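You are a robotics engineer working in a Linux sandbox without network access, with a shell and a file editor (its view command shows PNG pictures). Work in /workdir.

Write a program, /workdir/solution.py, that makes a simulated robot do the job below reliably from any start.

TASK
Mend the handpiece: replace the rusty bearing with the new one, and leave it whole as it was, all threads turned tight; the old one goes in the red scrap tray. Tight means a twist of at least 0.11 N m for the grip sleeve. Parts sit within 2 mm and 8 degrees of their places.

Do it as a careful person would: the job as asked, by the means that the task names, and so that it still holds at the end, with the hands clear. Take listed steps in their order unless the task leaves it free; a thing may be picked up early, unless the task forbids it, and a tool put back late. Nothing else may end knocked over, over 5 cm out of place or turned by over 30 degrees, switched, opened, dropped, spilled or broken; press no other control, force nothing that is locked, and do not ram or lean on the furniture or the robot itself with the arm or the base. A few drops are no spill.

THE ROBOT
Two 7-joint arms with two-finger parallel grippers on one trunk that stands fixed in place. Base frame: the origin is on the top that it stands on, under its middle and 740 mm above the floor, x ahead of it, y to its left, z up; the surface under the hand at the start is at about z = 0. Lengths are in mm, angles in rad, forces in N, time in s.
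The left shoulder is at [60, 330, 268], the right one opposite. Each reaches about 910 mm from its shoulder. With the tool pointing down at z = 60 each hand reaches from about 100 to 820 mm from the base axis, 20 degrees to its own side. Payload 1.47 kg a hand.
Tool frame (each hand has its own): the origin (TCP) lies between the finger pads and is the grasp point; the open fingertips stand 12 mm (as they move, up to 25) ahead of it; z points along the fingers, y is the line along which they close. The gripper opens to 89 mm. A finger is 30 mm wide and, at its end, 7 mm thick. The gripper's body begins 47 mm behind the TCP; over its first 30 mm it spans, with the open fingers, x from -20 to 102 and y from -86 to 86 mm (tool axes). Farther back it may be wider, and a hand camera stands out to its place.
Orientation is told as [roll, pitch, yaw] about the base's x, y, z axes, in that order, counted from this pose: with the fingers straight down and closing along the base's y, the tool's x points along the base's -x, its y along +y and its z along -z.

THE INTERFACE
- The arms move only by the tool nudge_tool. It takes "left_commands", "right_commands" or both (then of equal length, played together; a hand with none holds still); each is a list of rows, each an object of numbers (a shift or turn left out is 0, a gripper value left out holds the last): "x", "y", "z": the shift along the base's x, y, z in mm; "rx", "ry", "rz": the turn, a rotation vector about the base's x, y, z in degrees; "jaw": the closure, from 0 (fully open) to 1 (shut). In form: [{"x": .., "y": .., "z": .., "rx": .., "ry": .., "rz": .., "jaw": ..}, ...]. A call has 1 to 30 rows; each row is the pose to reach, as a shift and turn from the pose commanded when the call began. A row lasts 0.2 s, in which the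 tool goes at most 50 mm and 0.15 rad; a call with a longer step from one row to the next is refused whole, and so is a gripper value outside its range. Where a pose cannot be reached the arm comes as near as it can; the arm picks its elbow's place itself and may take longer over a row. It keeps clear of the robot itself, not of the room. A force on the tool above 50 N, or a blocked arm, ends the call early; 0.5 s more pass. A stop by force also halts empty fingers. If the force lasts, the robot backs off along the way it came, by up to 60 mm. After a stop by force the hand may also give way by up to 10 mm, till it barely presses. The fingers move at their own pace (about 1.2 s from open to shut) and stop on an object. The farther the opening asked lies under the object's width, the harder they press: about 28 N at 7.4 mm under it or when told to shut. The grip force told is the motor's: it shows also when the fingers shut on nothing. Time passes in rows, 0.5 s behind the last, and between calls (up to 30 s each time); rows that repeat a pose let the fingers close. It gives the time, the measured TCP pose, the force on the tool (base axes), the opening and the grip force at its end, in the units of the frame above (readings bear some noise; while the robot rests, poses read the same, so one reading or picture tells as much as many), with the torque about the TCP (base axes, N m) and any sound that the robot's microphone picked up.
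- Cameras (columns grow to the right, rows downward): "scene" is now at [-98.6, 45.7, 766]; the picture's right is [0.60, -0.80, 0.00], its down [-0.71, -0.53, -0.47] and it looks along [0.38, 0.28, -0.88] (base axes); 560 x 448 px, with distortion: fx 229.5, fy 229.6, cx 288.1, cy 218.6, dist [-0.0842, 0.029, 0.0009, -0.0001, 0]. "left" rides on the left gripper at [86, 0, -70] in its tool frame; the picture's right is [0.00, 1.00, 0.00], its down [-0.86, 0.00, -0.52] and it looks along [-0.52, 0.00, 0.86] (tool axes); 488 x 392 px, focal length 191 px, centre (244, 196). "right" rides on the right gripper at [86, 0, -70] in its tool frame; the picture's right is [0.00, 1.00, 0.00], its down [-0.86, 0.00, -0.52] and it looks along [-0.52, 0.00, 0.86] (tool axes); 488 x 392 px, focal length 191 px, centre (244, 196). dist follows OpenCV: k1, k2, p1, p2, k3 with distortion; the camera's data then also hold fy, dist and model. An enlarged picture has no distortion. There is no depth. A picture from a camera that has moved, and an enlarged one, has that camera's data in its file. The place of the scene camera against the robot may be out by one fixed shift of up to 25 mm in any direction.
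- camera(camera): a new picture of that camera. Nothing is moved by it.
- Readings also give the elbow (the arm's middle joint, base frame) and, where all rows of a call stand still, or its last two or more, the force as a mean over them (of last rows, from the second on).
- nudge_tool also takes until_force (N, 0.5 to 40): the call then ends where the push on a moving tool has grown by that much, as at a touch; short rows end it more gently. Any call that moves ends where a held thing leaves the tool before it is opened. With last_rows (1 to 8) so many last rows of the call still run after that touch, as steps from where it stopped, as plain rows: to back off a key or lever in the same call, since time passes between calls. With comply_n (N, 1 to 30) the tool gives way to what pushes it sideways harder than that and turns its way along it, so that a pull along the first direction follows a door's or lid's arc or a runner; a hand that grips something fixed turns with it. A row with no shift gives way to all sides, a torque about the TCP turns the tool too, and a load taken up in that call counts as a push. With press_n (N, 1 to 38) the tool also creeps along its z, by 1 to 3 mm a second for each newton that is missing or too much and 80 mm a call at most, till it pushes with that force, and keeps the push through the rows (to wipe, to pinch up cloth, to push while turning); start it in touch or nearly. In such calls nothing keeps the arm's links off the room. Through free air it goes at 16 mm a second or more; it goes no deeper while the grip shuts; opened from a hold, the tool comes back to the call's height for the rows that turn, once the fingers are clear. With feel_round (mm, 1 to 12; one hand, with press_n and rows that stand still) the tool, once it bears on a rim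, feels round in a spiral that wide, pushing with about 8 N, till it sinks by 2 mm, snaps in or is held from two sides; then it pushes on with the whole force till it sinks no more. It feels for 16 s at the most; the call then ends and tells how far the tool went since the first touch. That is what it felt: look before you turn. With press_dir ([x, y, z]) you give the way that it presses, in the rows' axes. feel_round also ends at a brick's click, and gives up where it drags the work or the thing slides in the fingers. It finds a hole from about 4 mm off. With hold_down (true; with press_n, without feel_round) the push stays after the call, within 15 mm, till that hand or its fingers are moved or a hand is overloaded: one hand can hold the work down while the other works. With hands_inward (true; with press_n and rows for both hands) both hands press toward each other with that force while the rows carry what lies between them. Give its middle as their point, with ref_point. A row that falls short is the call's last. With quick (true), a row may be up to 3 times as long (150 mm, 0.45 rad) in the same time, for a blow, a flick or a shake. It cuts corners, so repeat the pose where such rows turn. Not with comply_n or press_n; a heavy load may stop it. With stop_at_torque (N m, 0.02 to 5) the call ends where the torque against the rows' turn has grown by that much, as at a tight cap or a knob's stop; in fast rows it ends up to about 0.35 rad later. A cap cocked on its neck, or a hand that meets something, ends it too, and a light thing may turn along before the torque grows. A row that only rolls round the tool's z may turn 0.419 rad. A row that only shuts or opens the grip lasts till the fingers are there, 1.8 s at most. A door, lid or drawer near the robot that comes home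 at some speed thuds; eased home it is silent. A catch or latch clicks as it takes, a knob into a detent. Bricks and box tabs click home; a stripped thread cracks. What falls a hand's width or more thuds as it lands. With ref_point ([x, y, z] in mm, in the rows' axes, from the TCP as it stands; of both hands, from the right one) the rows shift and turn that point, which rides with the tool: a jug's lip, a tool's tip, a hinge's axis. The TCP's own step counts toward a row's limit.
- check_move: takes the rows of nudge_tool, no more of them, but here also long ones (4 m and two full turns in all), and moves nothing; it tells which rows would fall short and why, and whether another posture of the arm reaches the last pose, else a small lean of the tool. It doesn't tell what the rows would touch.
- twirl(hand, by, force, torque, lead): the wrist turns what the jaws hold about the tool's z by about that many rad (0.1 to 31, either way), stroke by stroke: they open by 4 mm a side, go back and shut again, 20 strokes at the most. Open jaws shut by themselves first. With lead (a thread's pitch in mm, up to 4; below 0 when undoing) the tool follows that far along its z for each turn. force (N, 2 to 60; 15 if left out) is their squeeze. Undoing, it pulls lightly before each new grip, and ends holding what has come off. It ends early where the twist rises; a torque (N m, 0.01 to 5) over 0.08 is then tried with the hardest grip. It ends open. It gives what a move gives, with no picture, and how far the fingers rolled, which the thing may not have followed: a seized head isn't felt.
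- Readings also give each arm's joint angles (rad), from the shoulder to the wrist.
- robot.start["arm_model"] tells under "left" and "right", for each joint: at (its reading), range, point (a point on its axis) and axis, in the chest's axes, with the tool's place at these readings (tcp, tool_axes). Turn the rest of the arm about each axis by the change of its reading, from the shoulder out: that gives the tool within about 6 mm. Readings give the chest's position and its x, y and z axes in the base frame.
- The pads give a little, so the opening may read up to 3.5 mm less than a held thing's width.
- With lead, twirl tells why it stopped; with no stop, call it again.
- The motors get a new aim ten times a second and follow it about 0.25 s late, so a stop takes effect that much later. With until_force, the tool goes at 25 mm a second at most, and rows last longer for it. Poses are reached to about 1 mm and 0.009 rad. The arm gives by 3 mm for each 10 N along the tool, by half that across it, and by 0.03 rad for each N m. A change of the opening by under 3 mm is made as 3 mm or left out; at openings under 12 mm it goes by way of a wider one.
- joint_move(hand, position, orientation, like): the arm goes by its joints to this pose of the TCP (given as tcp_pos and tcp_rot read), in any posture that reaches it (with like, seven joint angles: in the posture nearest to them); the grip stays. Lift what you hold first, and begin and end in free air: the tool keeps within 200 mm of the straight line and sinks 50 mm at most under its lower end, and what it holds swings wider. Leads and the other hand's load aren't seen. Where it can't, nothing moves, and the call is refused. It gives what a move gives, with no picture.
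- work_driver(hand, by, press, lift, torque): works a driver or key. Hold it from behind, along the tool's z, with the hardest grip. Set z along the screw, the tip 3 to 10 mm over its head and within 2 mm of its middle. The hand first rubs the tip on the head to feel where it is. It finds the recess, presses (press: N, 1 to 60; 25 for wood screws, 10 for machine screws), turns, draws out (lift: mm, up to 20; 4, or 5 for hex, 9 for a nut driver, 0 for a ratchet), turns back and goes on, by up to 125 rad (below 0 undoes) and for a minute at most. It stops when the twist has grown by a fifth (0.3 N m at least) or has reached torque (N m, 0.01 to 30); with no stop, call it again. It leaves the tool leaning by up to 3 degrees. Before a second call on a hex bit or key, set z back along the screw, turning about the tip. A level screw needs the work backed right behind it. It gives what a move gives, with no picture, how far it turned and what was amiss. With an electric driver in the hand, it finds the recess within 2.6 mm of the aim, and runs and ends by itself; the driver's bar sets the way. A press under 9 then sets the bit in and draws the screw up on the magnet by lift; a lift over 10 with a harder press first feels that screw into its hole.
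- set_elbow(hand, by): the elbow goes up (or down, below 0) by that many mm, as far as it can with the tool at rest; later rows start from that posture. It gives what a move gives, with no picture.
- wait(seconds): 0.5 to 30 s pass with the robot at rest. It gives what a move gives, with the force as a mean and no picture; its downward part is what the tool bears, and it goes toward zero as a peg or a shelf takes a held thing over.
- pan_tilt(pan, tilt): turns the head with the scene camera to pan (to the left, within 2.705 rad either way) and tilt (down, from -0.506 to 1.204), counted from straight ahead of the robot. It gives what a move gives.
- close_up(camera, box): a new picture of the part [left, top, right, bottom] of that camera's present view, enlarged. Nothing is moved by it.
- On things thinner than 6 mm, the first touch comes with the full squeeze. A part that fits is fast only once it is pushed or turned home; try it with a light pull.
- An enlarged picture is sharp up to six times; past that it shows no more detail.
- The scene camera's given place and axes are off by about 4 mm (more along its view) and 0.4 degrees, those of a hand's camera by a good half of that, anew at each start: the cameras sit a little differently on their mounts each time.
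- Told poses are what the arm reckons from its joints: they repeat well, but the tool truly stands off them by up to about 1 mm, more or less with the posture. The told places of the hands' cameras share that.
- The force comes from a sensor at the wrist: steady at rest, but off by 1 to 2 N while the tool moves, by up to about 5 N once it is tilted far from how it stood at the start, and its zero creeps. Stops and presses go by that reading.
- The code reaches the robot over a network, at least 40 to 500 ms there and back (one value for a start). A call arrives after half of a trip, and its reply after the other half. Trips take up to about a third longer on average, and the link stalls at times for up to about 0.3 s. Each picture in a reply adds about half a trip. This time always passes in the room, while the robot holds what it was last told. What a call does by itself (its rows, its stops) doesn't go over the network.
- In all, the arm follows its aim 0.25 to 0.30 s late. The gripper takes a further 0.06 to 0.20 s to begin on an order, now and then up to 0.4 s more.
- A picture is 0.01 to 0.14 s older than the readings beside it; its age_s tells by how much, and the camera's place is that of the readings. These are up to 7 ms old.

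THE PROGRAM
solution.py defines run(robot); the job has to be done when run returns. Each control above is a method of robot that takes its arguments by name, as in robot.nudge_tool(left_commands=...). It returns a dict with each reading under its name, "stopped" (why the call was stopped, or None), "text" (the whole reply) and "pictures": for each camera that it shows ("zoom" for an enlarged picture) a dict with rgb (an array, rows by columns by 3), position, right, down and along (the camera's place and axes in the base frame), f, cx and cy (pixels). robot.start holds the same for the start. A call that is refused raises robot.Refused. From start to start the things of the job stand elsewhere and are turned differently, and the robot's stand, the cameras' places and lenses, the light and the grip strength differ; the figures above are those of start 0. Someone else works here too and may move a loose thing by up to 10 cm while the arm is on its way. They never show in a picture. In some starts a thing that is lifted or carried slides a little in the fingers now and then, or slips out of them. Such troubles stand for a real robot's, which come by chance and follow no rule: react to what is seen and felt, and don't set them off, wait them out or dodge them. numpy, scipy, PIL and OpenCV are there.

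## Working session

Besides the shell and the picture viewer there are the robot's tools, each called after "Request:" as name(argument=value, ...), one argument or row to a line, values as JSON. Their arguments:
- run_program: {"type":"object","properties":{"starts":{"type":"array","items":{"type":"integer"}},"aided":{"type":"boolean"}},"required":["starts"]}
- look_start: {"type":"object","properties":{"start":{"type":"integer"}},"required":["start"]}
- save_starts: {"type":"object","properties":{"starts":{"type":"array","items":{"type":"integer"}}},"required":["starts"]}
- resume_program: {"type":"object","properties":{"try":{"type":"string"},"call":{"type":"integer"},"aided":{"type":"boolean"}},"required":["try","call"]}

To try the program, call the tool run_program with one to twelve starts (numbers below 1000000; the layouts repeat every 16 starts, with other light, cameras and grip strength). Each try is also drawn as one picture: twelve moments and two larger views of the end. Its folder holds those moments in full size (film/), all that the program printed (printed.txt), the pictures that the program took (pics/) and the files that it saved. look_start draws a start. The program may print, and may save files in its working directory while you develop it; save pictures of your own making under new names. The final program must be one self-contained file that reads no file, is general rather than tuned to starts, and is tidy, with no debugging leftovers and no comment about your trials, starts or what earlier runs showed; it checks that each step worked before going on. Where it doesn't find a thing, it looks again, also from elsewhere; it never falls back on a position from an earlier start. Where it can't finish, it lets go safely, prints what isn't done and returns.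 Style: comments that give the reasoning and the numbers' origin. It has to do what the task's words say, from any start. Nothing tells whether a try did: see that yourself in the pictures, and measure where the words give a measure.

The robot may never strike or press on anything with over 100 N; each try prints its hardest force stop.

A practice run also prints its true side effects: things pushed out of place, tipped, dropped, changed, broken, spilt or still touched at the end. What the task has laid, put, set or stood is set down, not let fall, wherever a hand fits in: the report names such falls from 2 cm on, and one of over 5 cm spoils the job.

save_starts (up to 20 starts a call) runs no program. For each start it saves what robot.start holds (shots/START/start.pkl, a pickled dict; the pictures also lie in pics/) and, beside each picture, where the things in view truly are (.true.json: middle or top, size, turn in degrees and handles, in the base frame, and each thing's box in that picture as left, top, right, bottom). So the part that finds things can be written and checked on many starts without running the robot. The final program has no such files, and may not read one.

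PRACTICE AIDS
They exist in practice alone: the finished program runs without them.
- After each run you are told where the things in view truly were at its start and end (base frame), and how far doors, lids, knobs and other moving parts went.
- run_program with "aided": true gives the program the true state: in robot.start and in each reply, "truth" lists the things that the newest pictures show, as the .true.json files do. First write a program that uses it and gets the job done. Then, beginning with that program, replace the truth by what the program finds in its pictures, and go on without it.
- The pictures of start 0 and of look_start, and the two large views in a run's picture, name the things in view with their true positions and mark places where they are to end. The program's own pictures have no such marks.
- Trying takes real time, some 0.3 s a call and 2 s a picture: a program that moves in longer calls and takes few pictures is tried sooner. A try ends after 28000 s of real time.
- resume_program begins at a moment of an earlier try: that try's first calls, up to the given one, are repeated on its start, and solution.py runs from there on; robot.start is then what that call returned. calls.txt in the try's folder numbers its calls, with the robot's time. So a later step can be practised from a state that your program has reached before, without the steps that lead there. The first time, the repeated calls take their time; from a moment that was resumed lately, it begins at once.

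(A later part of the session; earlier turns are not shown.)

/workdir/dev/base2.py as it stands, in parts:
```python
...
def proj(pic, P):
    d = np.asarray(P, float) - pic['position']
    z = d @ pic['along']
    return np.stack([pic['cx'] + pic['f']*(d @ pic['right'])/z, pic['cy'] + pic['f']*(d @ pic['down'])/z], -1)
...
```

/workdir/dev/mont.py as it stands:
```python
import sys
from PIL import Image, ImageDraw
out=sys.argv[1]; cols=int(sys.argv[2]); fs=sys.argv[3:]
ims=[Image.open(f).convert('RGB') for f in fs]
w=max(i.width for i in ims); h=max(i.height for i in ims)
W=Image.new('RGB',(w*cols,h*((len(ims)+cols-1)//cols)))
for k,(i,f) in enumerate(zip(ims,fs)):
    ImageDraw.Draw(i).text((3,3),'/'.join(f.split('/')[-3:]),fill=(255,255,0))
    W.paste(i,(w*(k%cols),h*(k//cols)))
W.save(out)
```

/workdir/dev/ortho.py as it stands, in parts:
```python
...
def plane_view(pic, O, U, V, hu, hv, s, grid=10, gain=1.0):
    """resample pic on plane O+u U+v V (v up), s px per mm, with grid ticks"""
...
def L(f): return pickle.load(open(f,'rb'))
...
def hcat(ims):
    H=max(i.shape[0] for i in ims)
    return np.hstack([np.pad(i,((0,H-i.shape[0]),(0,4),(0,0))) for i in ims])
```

```bash
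cd /workdir
./py - <<'E'
import pickle
for s in (0,1,10):
  for n in ('sl','sr'):
    p=pickle.load(open(f'runs/023_start{s}/{n}.pkl','rb'))
    print(s,n,[(t['name'],t.get('centre')) for t in p['truth'] if 'board' in t['name'] or 'bearing' in t['name']])
print(p['truth'][0])
E
ls runs/0{03,10,11,12,13,14,15,16,17,18,19,20,21,22}_start0/*.png | grep -v film | tr '\n' ' '
```

```text
0 sl [('new bearing', [158.0, 237.0, 21.0]), ('parts board', [390.0, -470.0, 18.0])]
0 sr [('parts board', [177.0, 218.0, 13.0])]
1 sl [('parts board', [390.0, -470.0, 18.0])]
1 sr []
10 sl [('parts board', [336.0, 357.0, 13.0]), ('parts board', [390.0, -420.0, 18.0])]
10 sr []
{'name': 'trimming bur', 'centre': [265.0, 222.0, 169.0], 'size': [6.0, 6.0, 52.0], 'yaw': -90.0, 'tilt': 0, 'foot_top_z': [143.0, 195.0]}
runs/003_start0/a0.png runs/003_start0/a1.png runs/003_start0/a2.png runs/003_start0/a3.png runs/003_start0/a4.png runs/003_start0/a5.png runs/010_start0/c0.png runs/010_start0/c1.png runs/010_start0/c2.png runs/011_start0/c2.png runs/012_start0/c2.png runs/013_start0/c2.png runs/014_start0/d0.png runs/014_start0/d1.png runs/014_start0/d2.png runs/014_start0/d3.png runs/015_start0/e0.png runs/015_start0/e1.png runs/015_start0/e2.png runs/015_start0/e3.png runs/015_start0/e4.png runs/015_start0/e5.png runs/015_start0/e6.png runs/015_start0/e7.png runs/016_start0/g0.png runs/016_start0/g1.png runs/016_start0/g2.png runs/016_start0/g3.png runs/016_start0/g4.png runs/016_start0/g5.png runs/016_start0/g6.png runs/016_start0/g7.png runs/020_start0/h0.png runs/020_start0/h1.png runs/022_start0/i0.png runs/022_start0/i1.png runs/022_start0/i2.png runs/022_start0/i3.png runs/022_start0/i4.png runs/022_start0/i5.png runs/022_start0/i6.png 
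```

```bash
cd /workdir && cat > /tmp/a.py <<'E'
from ortho import *
import glob
H={4:(215,422),9:(165,172),10:(265,222),13:(265,222)}
ims=[];ims2=[]
for s in (0,1,3,4,7,9,10,11):
    n='sl' if s==4 else 'sr'
    p=L(f'runs/023_start{s}/{n}.pkl'); h=H.get(s,(265,172))
    im=plane_view(p,[h[0],h[1]-60,8],[0,-1,0],[1,0,0],340,260,0.7,grid=0)
    f=cv2.GaussianBlur(im.astype(np.float32),(0,0),1)+4
    lg=np.log(f); a=lg[...,2]-lg[...,1]; b=lg[...,0]-lg[...,1]
    m=f.mean(2)>np.percentile(f.mean(2),60)
    a0,b0=np.median(a[m]),np.median(b[m])
    a-=a0;b-=b0
    print(s,round(a0,3),round(b0,3))
    v=np.stack([128+b*250,np.full_like(a,128),128+a*250],-1).clip(0,255).astype(np.uint8)
    ims.append(im);ims2.append(v)
cv2.imwrite('pics/m.png',np.vstack([hcat(ims[:4]),hcat(ims2[:4]),hcat(ims[4:]),hcat(ims2[4:])]))
E
./py /tmp/a.py
```

```text
0 0.001 0.013
1 -0.048 0.02
3 -0.079 0.038
4 -0.046 -0.0
7 -0.063 0.012
9 -0.059 -0.012
10 -0.059 -0.012
11 -0.101 0.026
```

View /workdir/pics/m.png

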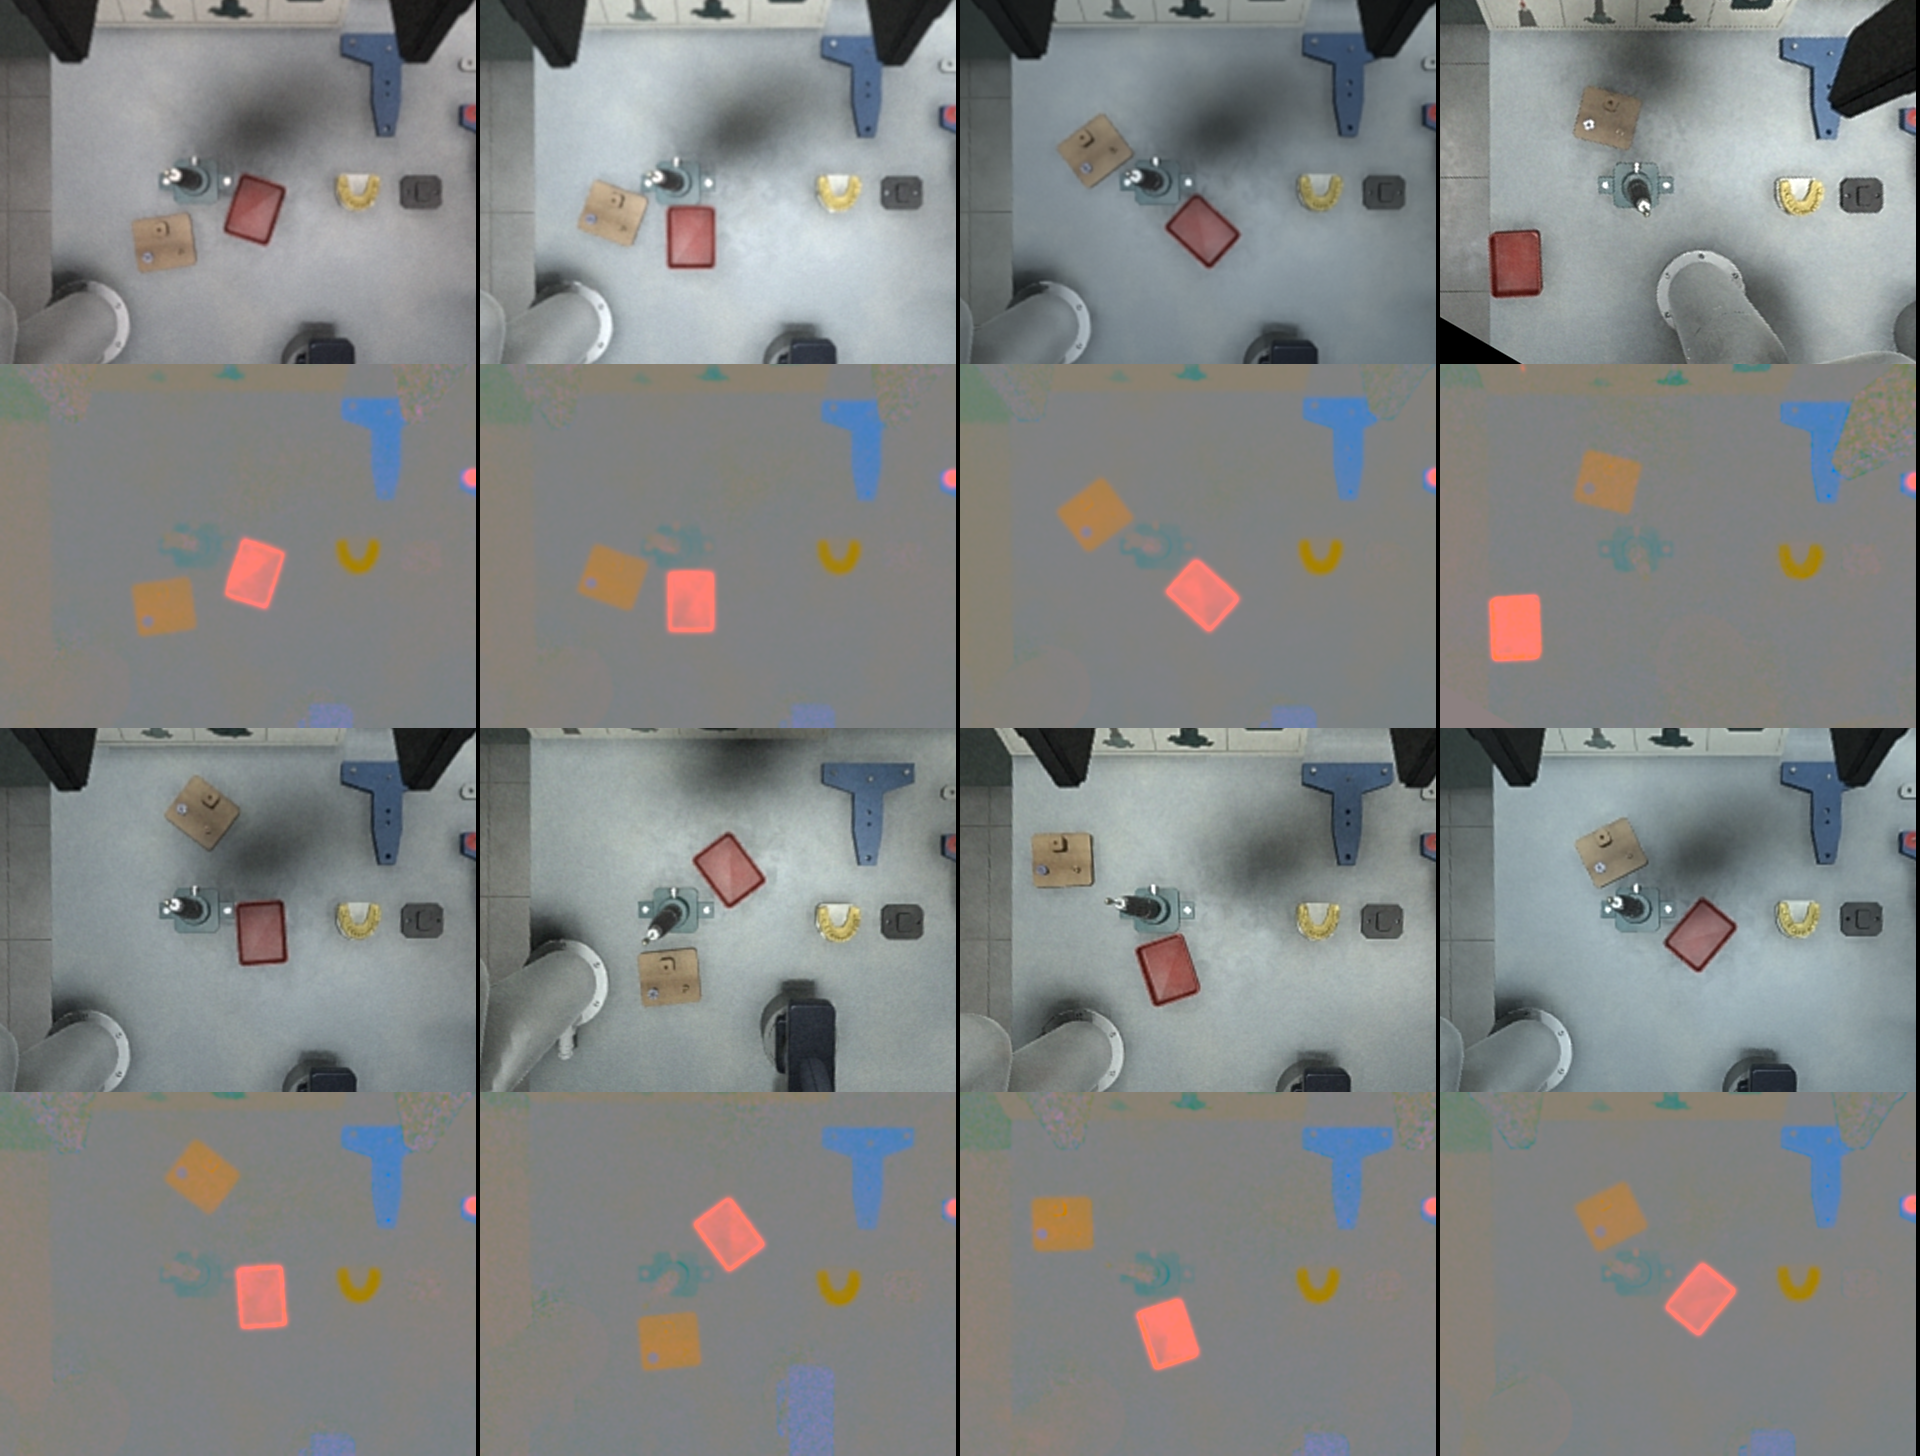

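```bash
cd /workdir && ./py dev/mont.py pics/m.png 4 runs/003_start0/a3.png runs/010_start0/c0.png runs/010_start0/c1.png runs/013_start0/c2.png runs/014_start0/d0.png runs/014_start0/d1.png runs/014_start0/d3.png runs/015_start0/e0.png runs/015_start0/e2.png runs/016_start0/g0.png runs/016_start0/g3.png runs/016_start0/g6.png runs/020_start0/h0.png runs/022_start0/i0.png runs/022_start0/i3.png runs/022_start0/i5.png
```

```text
(no output)
```

View /workdir/pics/m.png

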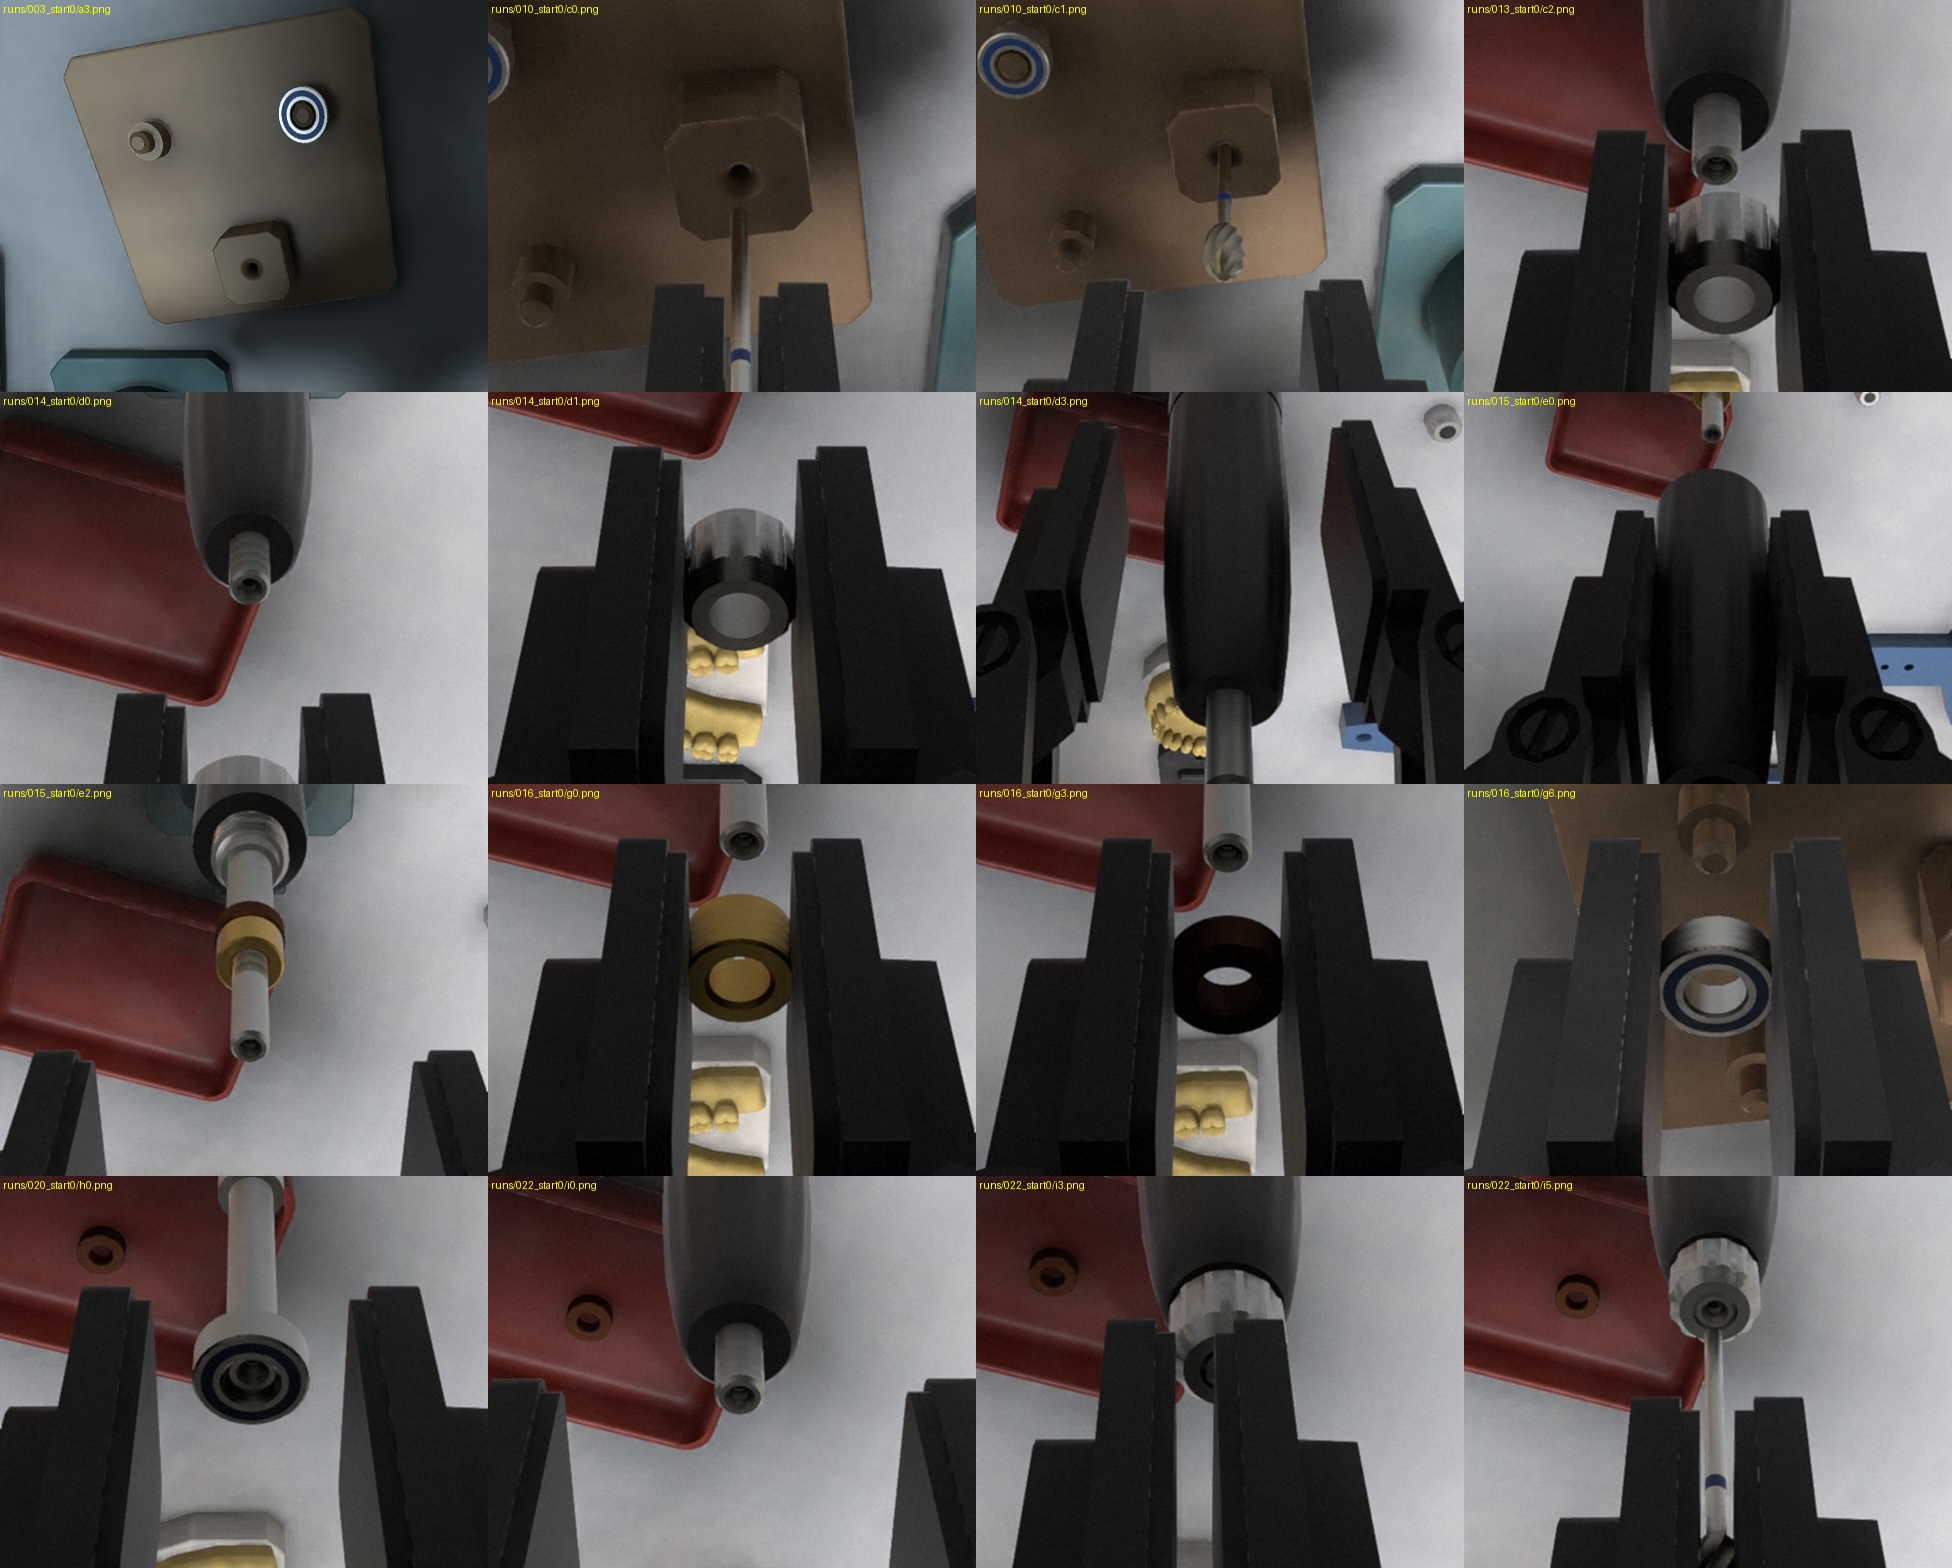

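```bash
mkdir -p /workdir/src && cd /workdir && cat > src/a_head.py <<'E'
"""Replace the rusty bearing of a dental handpiece and put the handpiece together again.

Lengths are in mm, forces in N, angles in rad. Heights count from the bench top.
"""
import itertools
import math

import cv2
import numpy as np
from scipy.optimize import least_squares
from scipy.spatial.transform import Rotation

UP = np.array([0.0, 0.0, 1.0])


class Trouble(Exception):
    """A step could not be done."""


def turn(vector):
    """The rotation matrix of a rotation vector."""
    return Rotation.from_rotvec(vector).as_matrix()


def turn_vector(matrix):
    return Rotation.from_matrix(matrix).as_rotvec()


def wrap(angle):
    return (angle + math.pi) % (2 * math.pi) - math.pi


def unit(vectors):
    return vectors / np.linalg.norm(vectors, axis=-1, keepdims=True)


def at(place, height):
    return np.array([place[0], place[1], height], float)


def apart(a, b):
    """The distance between two places, seen from above."""
    return math.hypot(a[0] - b[0], a[1] - b[1])


E
cat > src/b_shapes.py <<'E'
# ------------------------------------------------------------------------------------------------
# Shapes. Each gives the edges that an eye would see, as points and tangents in its own frame.
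# The sizes are the parts' own, as measured in enlarged pictures.
# ------------------------------------------------------------------------------------------------

class Turned:
    """A part of revolution that stands on its origin."""

    def __init__(self, outline, bore, circles):
        self.z, self.r = np.array(outline, float).T      # (height, outer radius) from the foot up
        self.bore = bore                                 # radius of the hole through it
        self.circles = circles                           # (height, radius) of its sharp edges
        self.height, self.radius = self.z[-1], self.r.max()

    def edges(self, eye):
        points, tangents = [], []
        for z, r in self.circles:
            a = np.linspace(0, 2 * math.pi, int(12 + 8 * r), endpoint=False)
            points.append(np.c_[r * np.cos(a), r * np.sin(a), np.full_like(a, z)])
            tangents.append(np.c_[-np.sin(a), np.cos(a), 0 * a])
        # The outline against the background: where the line of sight grazes the surface.
        z = np.arange(self.z[0] + 0.4, self.height - 0.3, max(0.7, self.height / 45))
        r = np.interp(z, self.z, self.r)
        slope = (np.interp(z + 0.2, self.z, self.r) - np.interp(z - 0.2, self.z, self.r)) / 0.4
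        cosine = (r + slope * (eye[2] - z)) / max(math.hypot(eye[0], eye[1]), 1e-3)
        z, r, slope, cosine = (v[np.abs(cosine) < 0.95] for v in (z, r, slope, cosine))
        for side in (-1, 1):
            a = math.atan2(eye[1], eye[0]) + side * np.arccos(cosine)
            points.append(np.c_[r * np.cos(a), r * np.sin(a), z])
            tangents.append(unit(np.c_[slope * np.cos(a), slope * np.sin(a), np.ones_like(a)]))
        return np.vstack(points), np.vstack(tangents)

    def contains(self, points):
        r = np.hypot(points[..., 0], points[..., 1])
        outer = np.interp(points[..., 2], self.z, self.r, left=0, right=0)
        return (r < outer - 0.12) & (r > self.bore)


class Slab:
    """A block with cut corners that stands on its origin; only its upper rim shows well."""

    def __init__(self, length, width, height, corner):
        self.half, self.height, self.corner = np.array([length, width]) / 2, height, corner

    def edges(self, eye):
        (u, v), c = self.half, self.corner
        ring = np.array([(u, v - c), (u - c, v), (c - u, v), (-u, v - c),
                         (-u, c - v), (c - u, -v), (u - c, -v), (u, c - v)])
        points, tangents = [], []
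        for a, b in zip(ring, np.roll(ring, -1, axis=0)):
            count = max(1, round(24 * np.linalg.norm(b - a) / (u + v)))
            for share in (np.arange(count) + 0.5) / count:
                points.append(at(a + share * (b - a), self.height))
                tangents.append(at(unit(b - a), 0))
        return np.array(points), np.array(tangents)

    def contains(self, points):
        flat = np.abs(points[..., :2])
        return ((flat < self.half - 0.2).all(-1) & (flat.sum(-1) < self.half.sum() - self.corner - 0.2)
                & (points[..., 2] > 0) & (points[..., 2] < self.height - 0.2))


def visible_edges(pieces, eye):
    """The edges of pieces [(shape, offset), ...] that none of them hides from the eye."""
    found = [(shape.edges(eye - offset), offset) for shape, offset in pieces]
    points = np.vstack([p + offset for (p, _), offset in found])
    tangents = np.vstack([t for (_, t), _ in found])
    rays = points + np.geomspace(0.3, 120, 60)[:, None, None] * unit(eye - points)
    hidden = np.any([shape.contains(rays - offset).any(0) for shape, offset in pieces], axis=0)
    return points[~hidden], tangents[~hidden]


MOTOR = Turned([(50, 13), (86, 13), (86.01, 8.25), (92, 8.25), (92.01, 6.2), (97, 6.2), (97.01, 4.65),
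                (124, 4.65)], 0, [(86, 13), (124, 4.65)])
SPINDLE = Turned([(124, 3), (160.5, 3), (161, 2.5)], 0, [(160.5, 3), (161, 2.5), (161, 1.9)])
RUSTY_RING = Turned([(0, 6.5), (5, 6.5)], 3.0, [(0, 6.5), (5, 6.5), (5, 3.3)])
SEALED_RING = Turned([(0, 6.5), (5, 6.5)], 3.0, [(0, 6.5), (5, 6.5), (5, 5.6), (5, 4.1)])
BRASS_RING = Turned([(0, 6), (7.5, 6), (8, 5.5)], 3.1, [(0, 6), (7.5, 6), (8, 3.7), (7.4, 3.1)])
TUBE = Turned([(0, 12.3), (20, 12), (28, 11.5), (40, 10.75), (52, 9.5), (64, 7.75)], 3.5,
              [(0, 12.3), (64, 7.75)])
NOSE = Turned([(0, 6.4), (7, 6.4), (10, 4.6)], 3.1, [(0, 6.4), (7, 6.4), (10, 4.6), (10, 3.1)])
CUTTER = Turned([(0, 1.175), (39, 1.175), (41, 2.5), (44, 3.2), (47, 3.0), (50, 2.0), (52, 0.5)], 0,
                [(0, 1.175), (30, 1.175), (32, 1.175)])
PLATE = Slab(84, 76, 8, 4)
BLOCK = Slab(20, 20, 26, 3)
FUNNEL = Turned([(25.9, 0), (26, 0)], 0, [(26, 3.5)])
PEG = Turned([(8, 4.5), (18, 4.5), (18.01, 2.5), (23, 2.5)], 0, [(18, 4.5), (23, 2.5)])
TRAY = Slab(90, 70, 20, 3)


E
cat > src/c_vision.py <<'E'
# ------------------------------------------------------------------------------------------------
# Seeing: pictures, and shapes fitted to their edges.
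# ------------------------------------------------------------------------------------------------

class View:
    """An enlarged picture of a hand camera, with the tool's pose and the camera's mounting error."""

    def __init__(self, picture, tcp, tool, mount):
        self.rgb = np.asarray(picture['rgb'], np.float32)
        self.focal, self.centre = picture['f'], np.array([picture['cx'], picture['cy']]) - 0.5
        self.told_eye = np.array(picture['position'], float)
        self.told_axes = np.array([picture['right'], picture['down'], picture['along']], float).T
        self.tcp, self.tool = tcp, tool
        self.remount(mount)
        # The square root evens out the grain between dark and bright places.
        self.tone = cv2.GaussianBlur(np.sqrt(self.rgb + 4), (0, 0), 1.0)
        gx, gy = (cv2.Sobel(self.tone, cv2.CV_32F, *order) / 8 for order in ((1, 0), (0, 1)))
        power = (gx * gx + gy * gy).sum(-1)
        self.grain = math.sqrt(max(np.median(power), 1e-4))
        # Edge directions as doubled angles, so that dark-to-light and light-to-dark count alike,
        # and scaled by the contrast around, so that faint edges count nearly as much as bold ones.
        self.grainlines = (np.dstack([(gx * gx - gy * gy).sum(-1), 2 * (gx * gy).sum(-1)])
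                           / (cv2.GaussianBlur(power, (0, 0), 2.5) + (2.5 * self.grain) ** 2)[..., None])

    def remount(self, mount):
        """Correct the told camera pose by a shift and a turn in the tool's axes."""
        self.eye = self.told_eye + self.tool @ mount[:3]
        self.axes = turn(self.tool @ mount[3:]) @ self.told_axes

    def project(self, points):
        local = (points - self.eye) @ self.axes
        return self.centre + self.focal * local[..., :2] / np.maximum(local[..., 2:], 1)

    def inside(self, pixels, margin=0):
        size = np.array(self.rgb.shape[1::-1])
        return ((pixels >= margin) & (pixels <= size - 1 - margin)).all(-1)

    def outline(self, points, tangents):
        """The pixels of edge points and the normals of the edges there."""
        pixels = self.project(points)
        along = unit(self.project(points + 0.05 * tangents) - pixels + 1e-9)
        return pixels, np.c_[-along[:, 1], along[:, 0]]

    def snap(self, pixels, normals, reach):
        """How far along its normal the nearest clear edge lies from each pixel, and how clear it is."""
        steps = np.arange(-reach - 1.5, reach + 1.6, 0.5)
        along = np.c_[normals[:, 1], -normals[:, 0]]
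        line = pixels[:, None] + steps[:, None] * normals[:, None]
        tone = sum(sample(self.tone, line + k * along[:, None]) for k in (-2, 0, 2)) / 3
        slope = np.linalg.norm(tone[:, 2:] - tone[:, :-2], axis=-1)
        middle = slope[:, 1:-1]
        peaks = middle * ((middle >= slope[:, :-2]) & (middle > slope[:, 2:]))
        best = np.argmax(peaks * np.exp(-(steps[2:-2] / reach) ** 2), axis=1)
        rows = np.arange(len(pixels))
        before, top, after = (slope[rows, best + k] for k in (0, 1, 2))
        fine = np.clip((after - before) / np.maximum(2 * (2 * top - before - after), 1e-6), -0.5, 0.5)
        peak = peaks[rows, best]
        return steps[best + 2] + 0.5 * fine, peak ** 2 / (peak ** 2 + (2 * self.grain) ** 2)


def sample(image, pixels):
    pixels = pixels.astype(np.float32)
    return cv2.remap(image, pixels[..., 0], pixels[..., 1], cv2.INTER_LINEAR)


def doubled(normals):
    return np.c_[normals[:, 0] ** 2 - normals[:, 1] ** 2, 2 * normals[:, 0] * normals[:, 1]]


class Pose:
    """Where a thing stands and how it is turned; `match` tells how well it fitted a picture."""

    def __init__(self, origin, axes=None, match=0.0):
        self.origin = np.array(origin, float)
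        self.axes = np.eye(3) if axes is None else axes
        self.match = match

    def __call__(self, points):
        return self.origin + np.asarray(points, float) @ self.axes.T

    def moved(self, step):
        """Shifted along and turned about its own axes."""
        return Pose(self(step[:3]), self.axes @ turn(step[3:]))

    def edges(self, pieces, view):
        """The edges of the pieces that show in the view, in the pieces' own frame."""
        points, tangents = visible_edges(pieces, (view.eye - self.origin) @ self.axes)
        shown = view.inside(view.project(self(points)), 4)
        return points[shown], tangents[shown]

    def outline(self, edges, view):
        return view.outline(self(edges[0]), edges[1] @ self.axes.T)


def agreement(view, pieces, pose):
    """The share of the pieces' outline that runs along edges of the picture: 0 by chance, 1 at best."""
    pixels, normals = pose.outline(pose.edges(pieces, view), view)
    if len(pixels) < 20:
        return 0.0
    lines = sample(view.grainlines, pixels[None])[0]
    return float(np.clip((lines * doubled(normals)).sum(-1), -1, 1).mean())


def search(view, pieces, pose, span, keep=4):
    """The likeliest poses within +-span (shifts, turns) of a pose, by trying a lattice of them."""
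    edges = pose.edges(pieces, view)
    if len(edges[0]) < 20:
        return []
    edges = tuple(e[::1 + len(e) // 250] for e in edges)
    pixels = view.project(pose(edges[0]))
    # The lattice is as fine in pixels along each free direction, with about 8000 points at most.
    travel = np.array([np.linalg.norm(view.project(pose.moved(step)(edges[0])) - pixels, axis=1).mean()
                       for step in np.diag(span)])
    pitch = 2.0
    while np.prod(2 * np.ceil(travel / pitch - 1e-6) + 1) > 8000:
        pitch *= 1.15
    ticks = [np.linspace(-s, s, 2 * int(np.ceil(t / pitch - 1e-6)) + 1) for s, t in zip(span, travel)]
    shifts = np.array(list(itertools.product(*ticks[:3])))
    lines = cv2.GaussianBlur(view.grainlines, (0, 0), 0.5 * pitch)
    steps, scores = [], []
    for rotation in itertools.product(*ticks[3:]):
        turned = pose.moved(np.r_[0, 0, 0, rotation])
        normals = turned.outline(edges, view)[1]
        tried = view.project(turned(edges[0]) + (shifts @ pose.axes.T)[:, None])
        scores.append((sample(lines, tried) * doubled(normals)).sum((1, 2)))
        steps.append(np.c_[shifts, np.tile(rotation, (len(shifts), 1))])
    steps, scores = np.vstack(steps), np.concatenate(scores)
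    cells = steps * travel / np.maximum(span, 1e-9) / pitch
    found = []
    while len(found) < keep and np.isfinite(scores).any():
        best = np.argmax(scores)
        found.append((pose.moved(steps[best]), pitch))
        scores[np.abs(cells - cells[best]).max(1) < 2.5] = -np.inf
    return found


def refine(views, pieces, pose, sigma, reach, mount_sigma=None):
    """Draw a pose onto the edges near its outline; sigma is its doubt (0 holds a direction fixed).

    With mount_sigma the camera's mounting error is solved for as well, and returned with the pose.
    """
    sigma = np.r_[sigma, np.zeros(6) if mount_sigma is None else mount_sigma]
    free = sigma > 0
    state = np.zeros(12)

    def apply(values):
        state[free] = values * sigma[free]
        if mount_sigma is not None:
            for view in views:
                view.remount(state[6:])
        return pose.moved(state[:6])

    def misfit(values):
        now = apply(values)
        gaps = [((view.project(now(points)) - goals) * normals).sum(1) * weights
                for view, points, goals, normals, weights in pairs]
        return np.r_[np.concatenate(gaps), values]

    values = np.zeros(free.sum())
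    for window in (reach, max(reach / 2, 2.5), 2.5, 2.0, 2.0):
        now, pairs = apply(values), []
        for view in views:
            edges = now.edges(pieces, view)
            if len(edges[0]) >= 20:
                pixels, normals = now.outline(edges, view)
                gap, clear = view.snap(pixels, normals, window)
                # Far edges are likely other things' edges. Neighbouring points err alike, so each
                # counts as good to only about 3 px.
                weights = clear / np.hypot(1, 2 * gap / window) / 3
                pairs.append((view, edges[0], pixels + gap[:, None] * normals, normals, weights))
        if pairs:
            values = least_squares(misfit, values, method='lm', max_nfev=40).x
    result = apply(values)
    result.match = float(np.mean([agreement(view, pieces, result) for view in views]))
    return result, state[6:]


def fit(view, pieces, pose, span):
    """The pose within +-span (shifts, turns) at which the pieces fit the view best."""
    span = np.array(span, float)
    fits = [refine([view], pieces, start, span, 1.5 * pitch)[0] for start, pitch in search(view, pieces, pose, span)]
    return max(fits, key=lambda found: found.match, default=Pose(pose.origin, pose.axes))


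E
cat > dev/lib.py <<'E'
import glob, pickle, time
for _f in sorted(glob.glob('/workdir/src/[a-y]_*.py')): exec(compile(open(_f).read(), _f, 'exec'))
def L(f): return pickle.load(open(f,'rb'))
def oldview(f, mount=np.zeros(6)):
    p=L(f); return View(p, p['pose'][0], p['pose'][1], mount)
def draw(view, items, scale=2, crop=True, gain=True, tag=''):
    im=np.clip(255*(view.rgb/max(np.percentile(view.rgb,99),1))**0.6,0,255).astype(np.uint8)[...,::-1]
    im=cv2.resize(im,None,fx=scale,fy=scale,interpolation=cv2.INTER_CUBIC); allp=[]
    for pieces,pose in items:
        e=pose.edges(pieces,view)
        if not len(e[0]): continue
        px,n=pose.outline(e,view); allp.append(px)
        for q in px: cv2.circle(im,tuple(((q+0.5)*scale*16-8).astype(int)),14,(0,255,0),-1,cv2.LINE_AA,4)
    if crop and allp:
        a=np.vstack(allp); lo=np.maximum((a.min(0)-15)*scale,0).astype(int); hi=((a.max(0)+15)*scale).astype(int)
        im=im[lo[1]:hi[1],lo[0]:hi[0]].copy()
    cv2.putText(im,tag,(2,12),0,0.45,(0,255,255))
    return im
def sheet(ims, out='/workdir/pics/m.png', W=1900):
    rows=[[]]
    for i in ims:
        if sum(j.shape[1]+4 for j in rows[-1])+i.shape[1]>W and rows[-1]: rows.append([])
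        rows[-1].append(i)
    R=[]
    for r in rows:
        H=max(i.shape[0] for i in r); x=np.hstack([np.pad(i,((0,H-i.shape[0]+4),(0,4),(0,0))) for i in r]); R.append(x)
    W=max(r.shape[1] for r in R)
    cv2.imwrite(out,np.vstack([np.pad(r,((0,0),(0,W-r.shape[1]),(0,0))) for r in R]))
def one(shape,z=0): return [(shape,np.array([0,0,z],float))]
E
cat > /tmp/a.py <<'E'
from lib import *
ims=[]
FL=np.diag([1.,-1,-1])
def held(f,shape,z):
    v=oldview('runs/'+f+'.pkl'); p=Pose(v.tcp+v.tool[:,2]*z, v.tool@FL)
    t=time.time(); r=fit(v,one(shape),p,[4,3,0,0,0,0]); r,_=refine([v],one(shape),r,[2,2,2,0,0,0],3)
    print(f,((r.origin-v.tcp)@v.tool).round(2),round(r.match,2),round(time.time()-t,2))
    ims.append(draw(v,[(one(shape),r)],3,tag=f))
held('014_start0/d1',NOSE,25.5); held('013_start0/c2',NOSE,25.5); held('016_start0/g0',BRASS_RING,26.5); held('016_start0/g3',RUSTY_RING,22); held('016_start0/g6',SEALED_RING,22)
def fixed(f,pieces,o,sc=3,ax=None,span=[5,5,0,0,0,0]):
    v=oldview('runs/'+f+'.pkl'); t=time.time(); r=fit(v,pieces,Pose(o,ax),span)
    print(f,r.origin.round(2),round(r.match,2),round(time.time()-t,2)); ims.append(draw(v,[(pieces,r)],sc,tag=f))
H=[265,172,0]
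fixed('015_start0/e2',one(MOTOR)+one(SPINDLE)+one(RUSTY_RING,124)+one(BRASS_RING,129),H)
fixed('022_start0/i0',one(MOTOR)+one(SPINDLE)+one(TUBE,86),H)
fixed('022_start0/i5',one(MOTOR)+one(SPINDLE)+one(TUBE,86)+one(NOSE,151),H)
fixed('016_start0/g3',one(SPINDLE),H,5)
sheet(ims)
E
./py /tmp/a.py
```

```text
014_start0/d1 [ 1.91  0.03 24.82] 0.39 0.07
013_start0/c2 [ 0.74  0.06 25.24] 0.36 0.07
016_start0/g0 [-0.11  0.18 27.82] 0.63 0.06
016_start0/g3 [ 1.62  0.36 22.65] 0.41 0.06
016_start0/g6 [-0.24  0.6  23.9 ] 0.68 0.07
015_start0/e2 [265.33 172.9    0.  ] 0.64 0.16
022_start0/i0 [265.72 173.43   0.  ] 0.6 0.13
022_start0/i5 [265.28 172.85   0.  ] 0.6 0.17
016_start0/g3 [265.69 173.41   0.  ] 0.75 0.04
```

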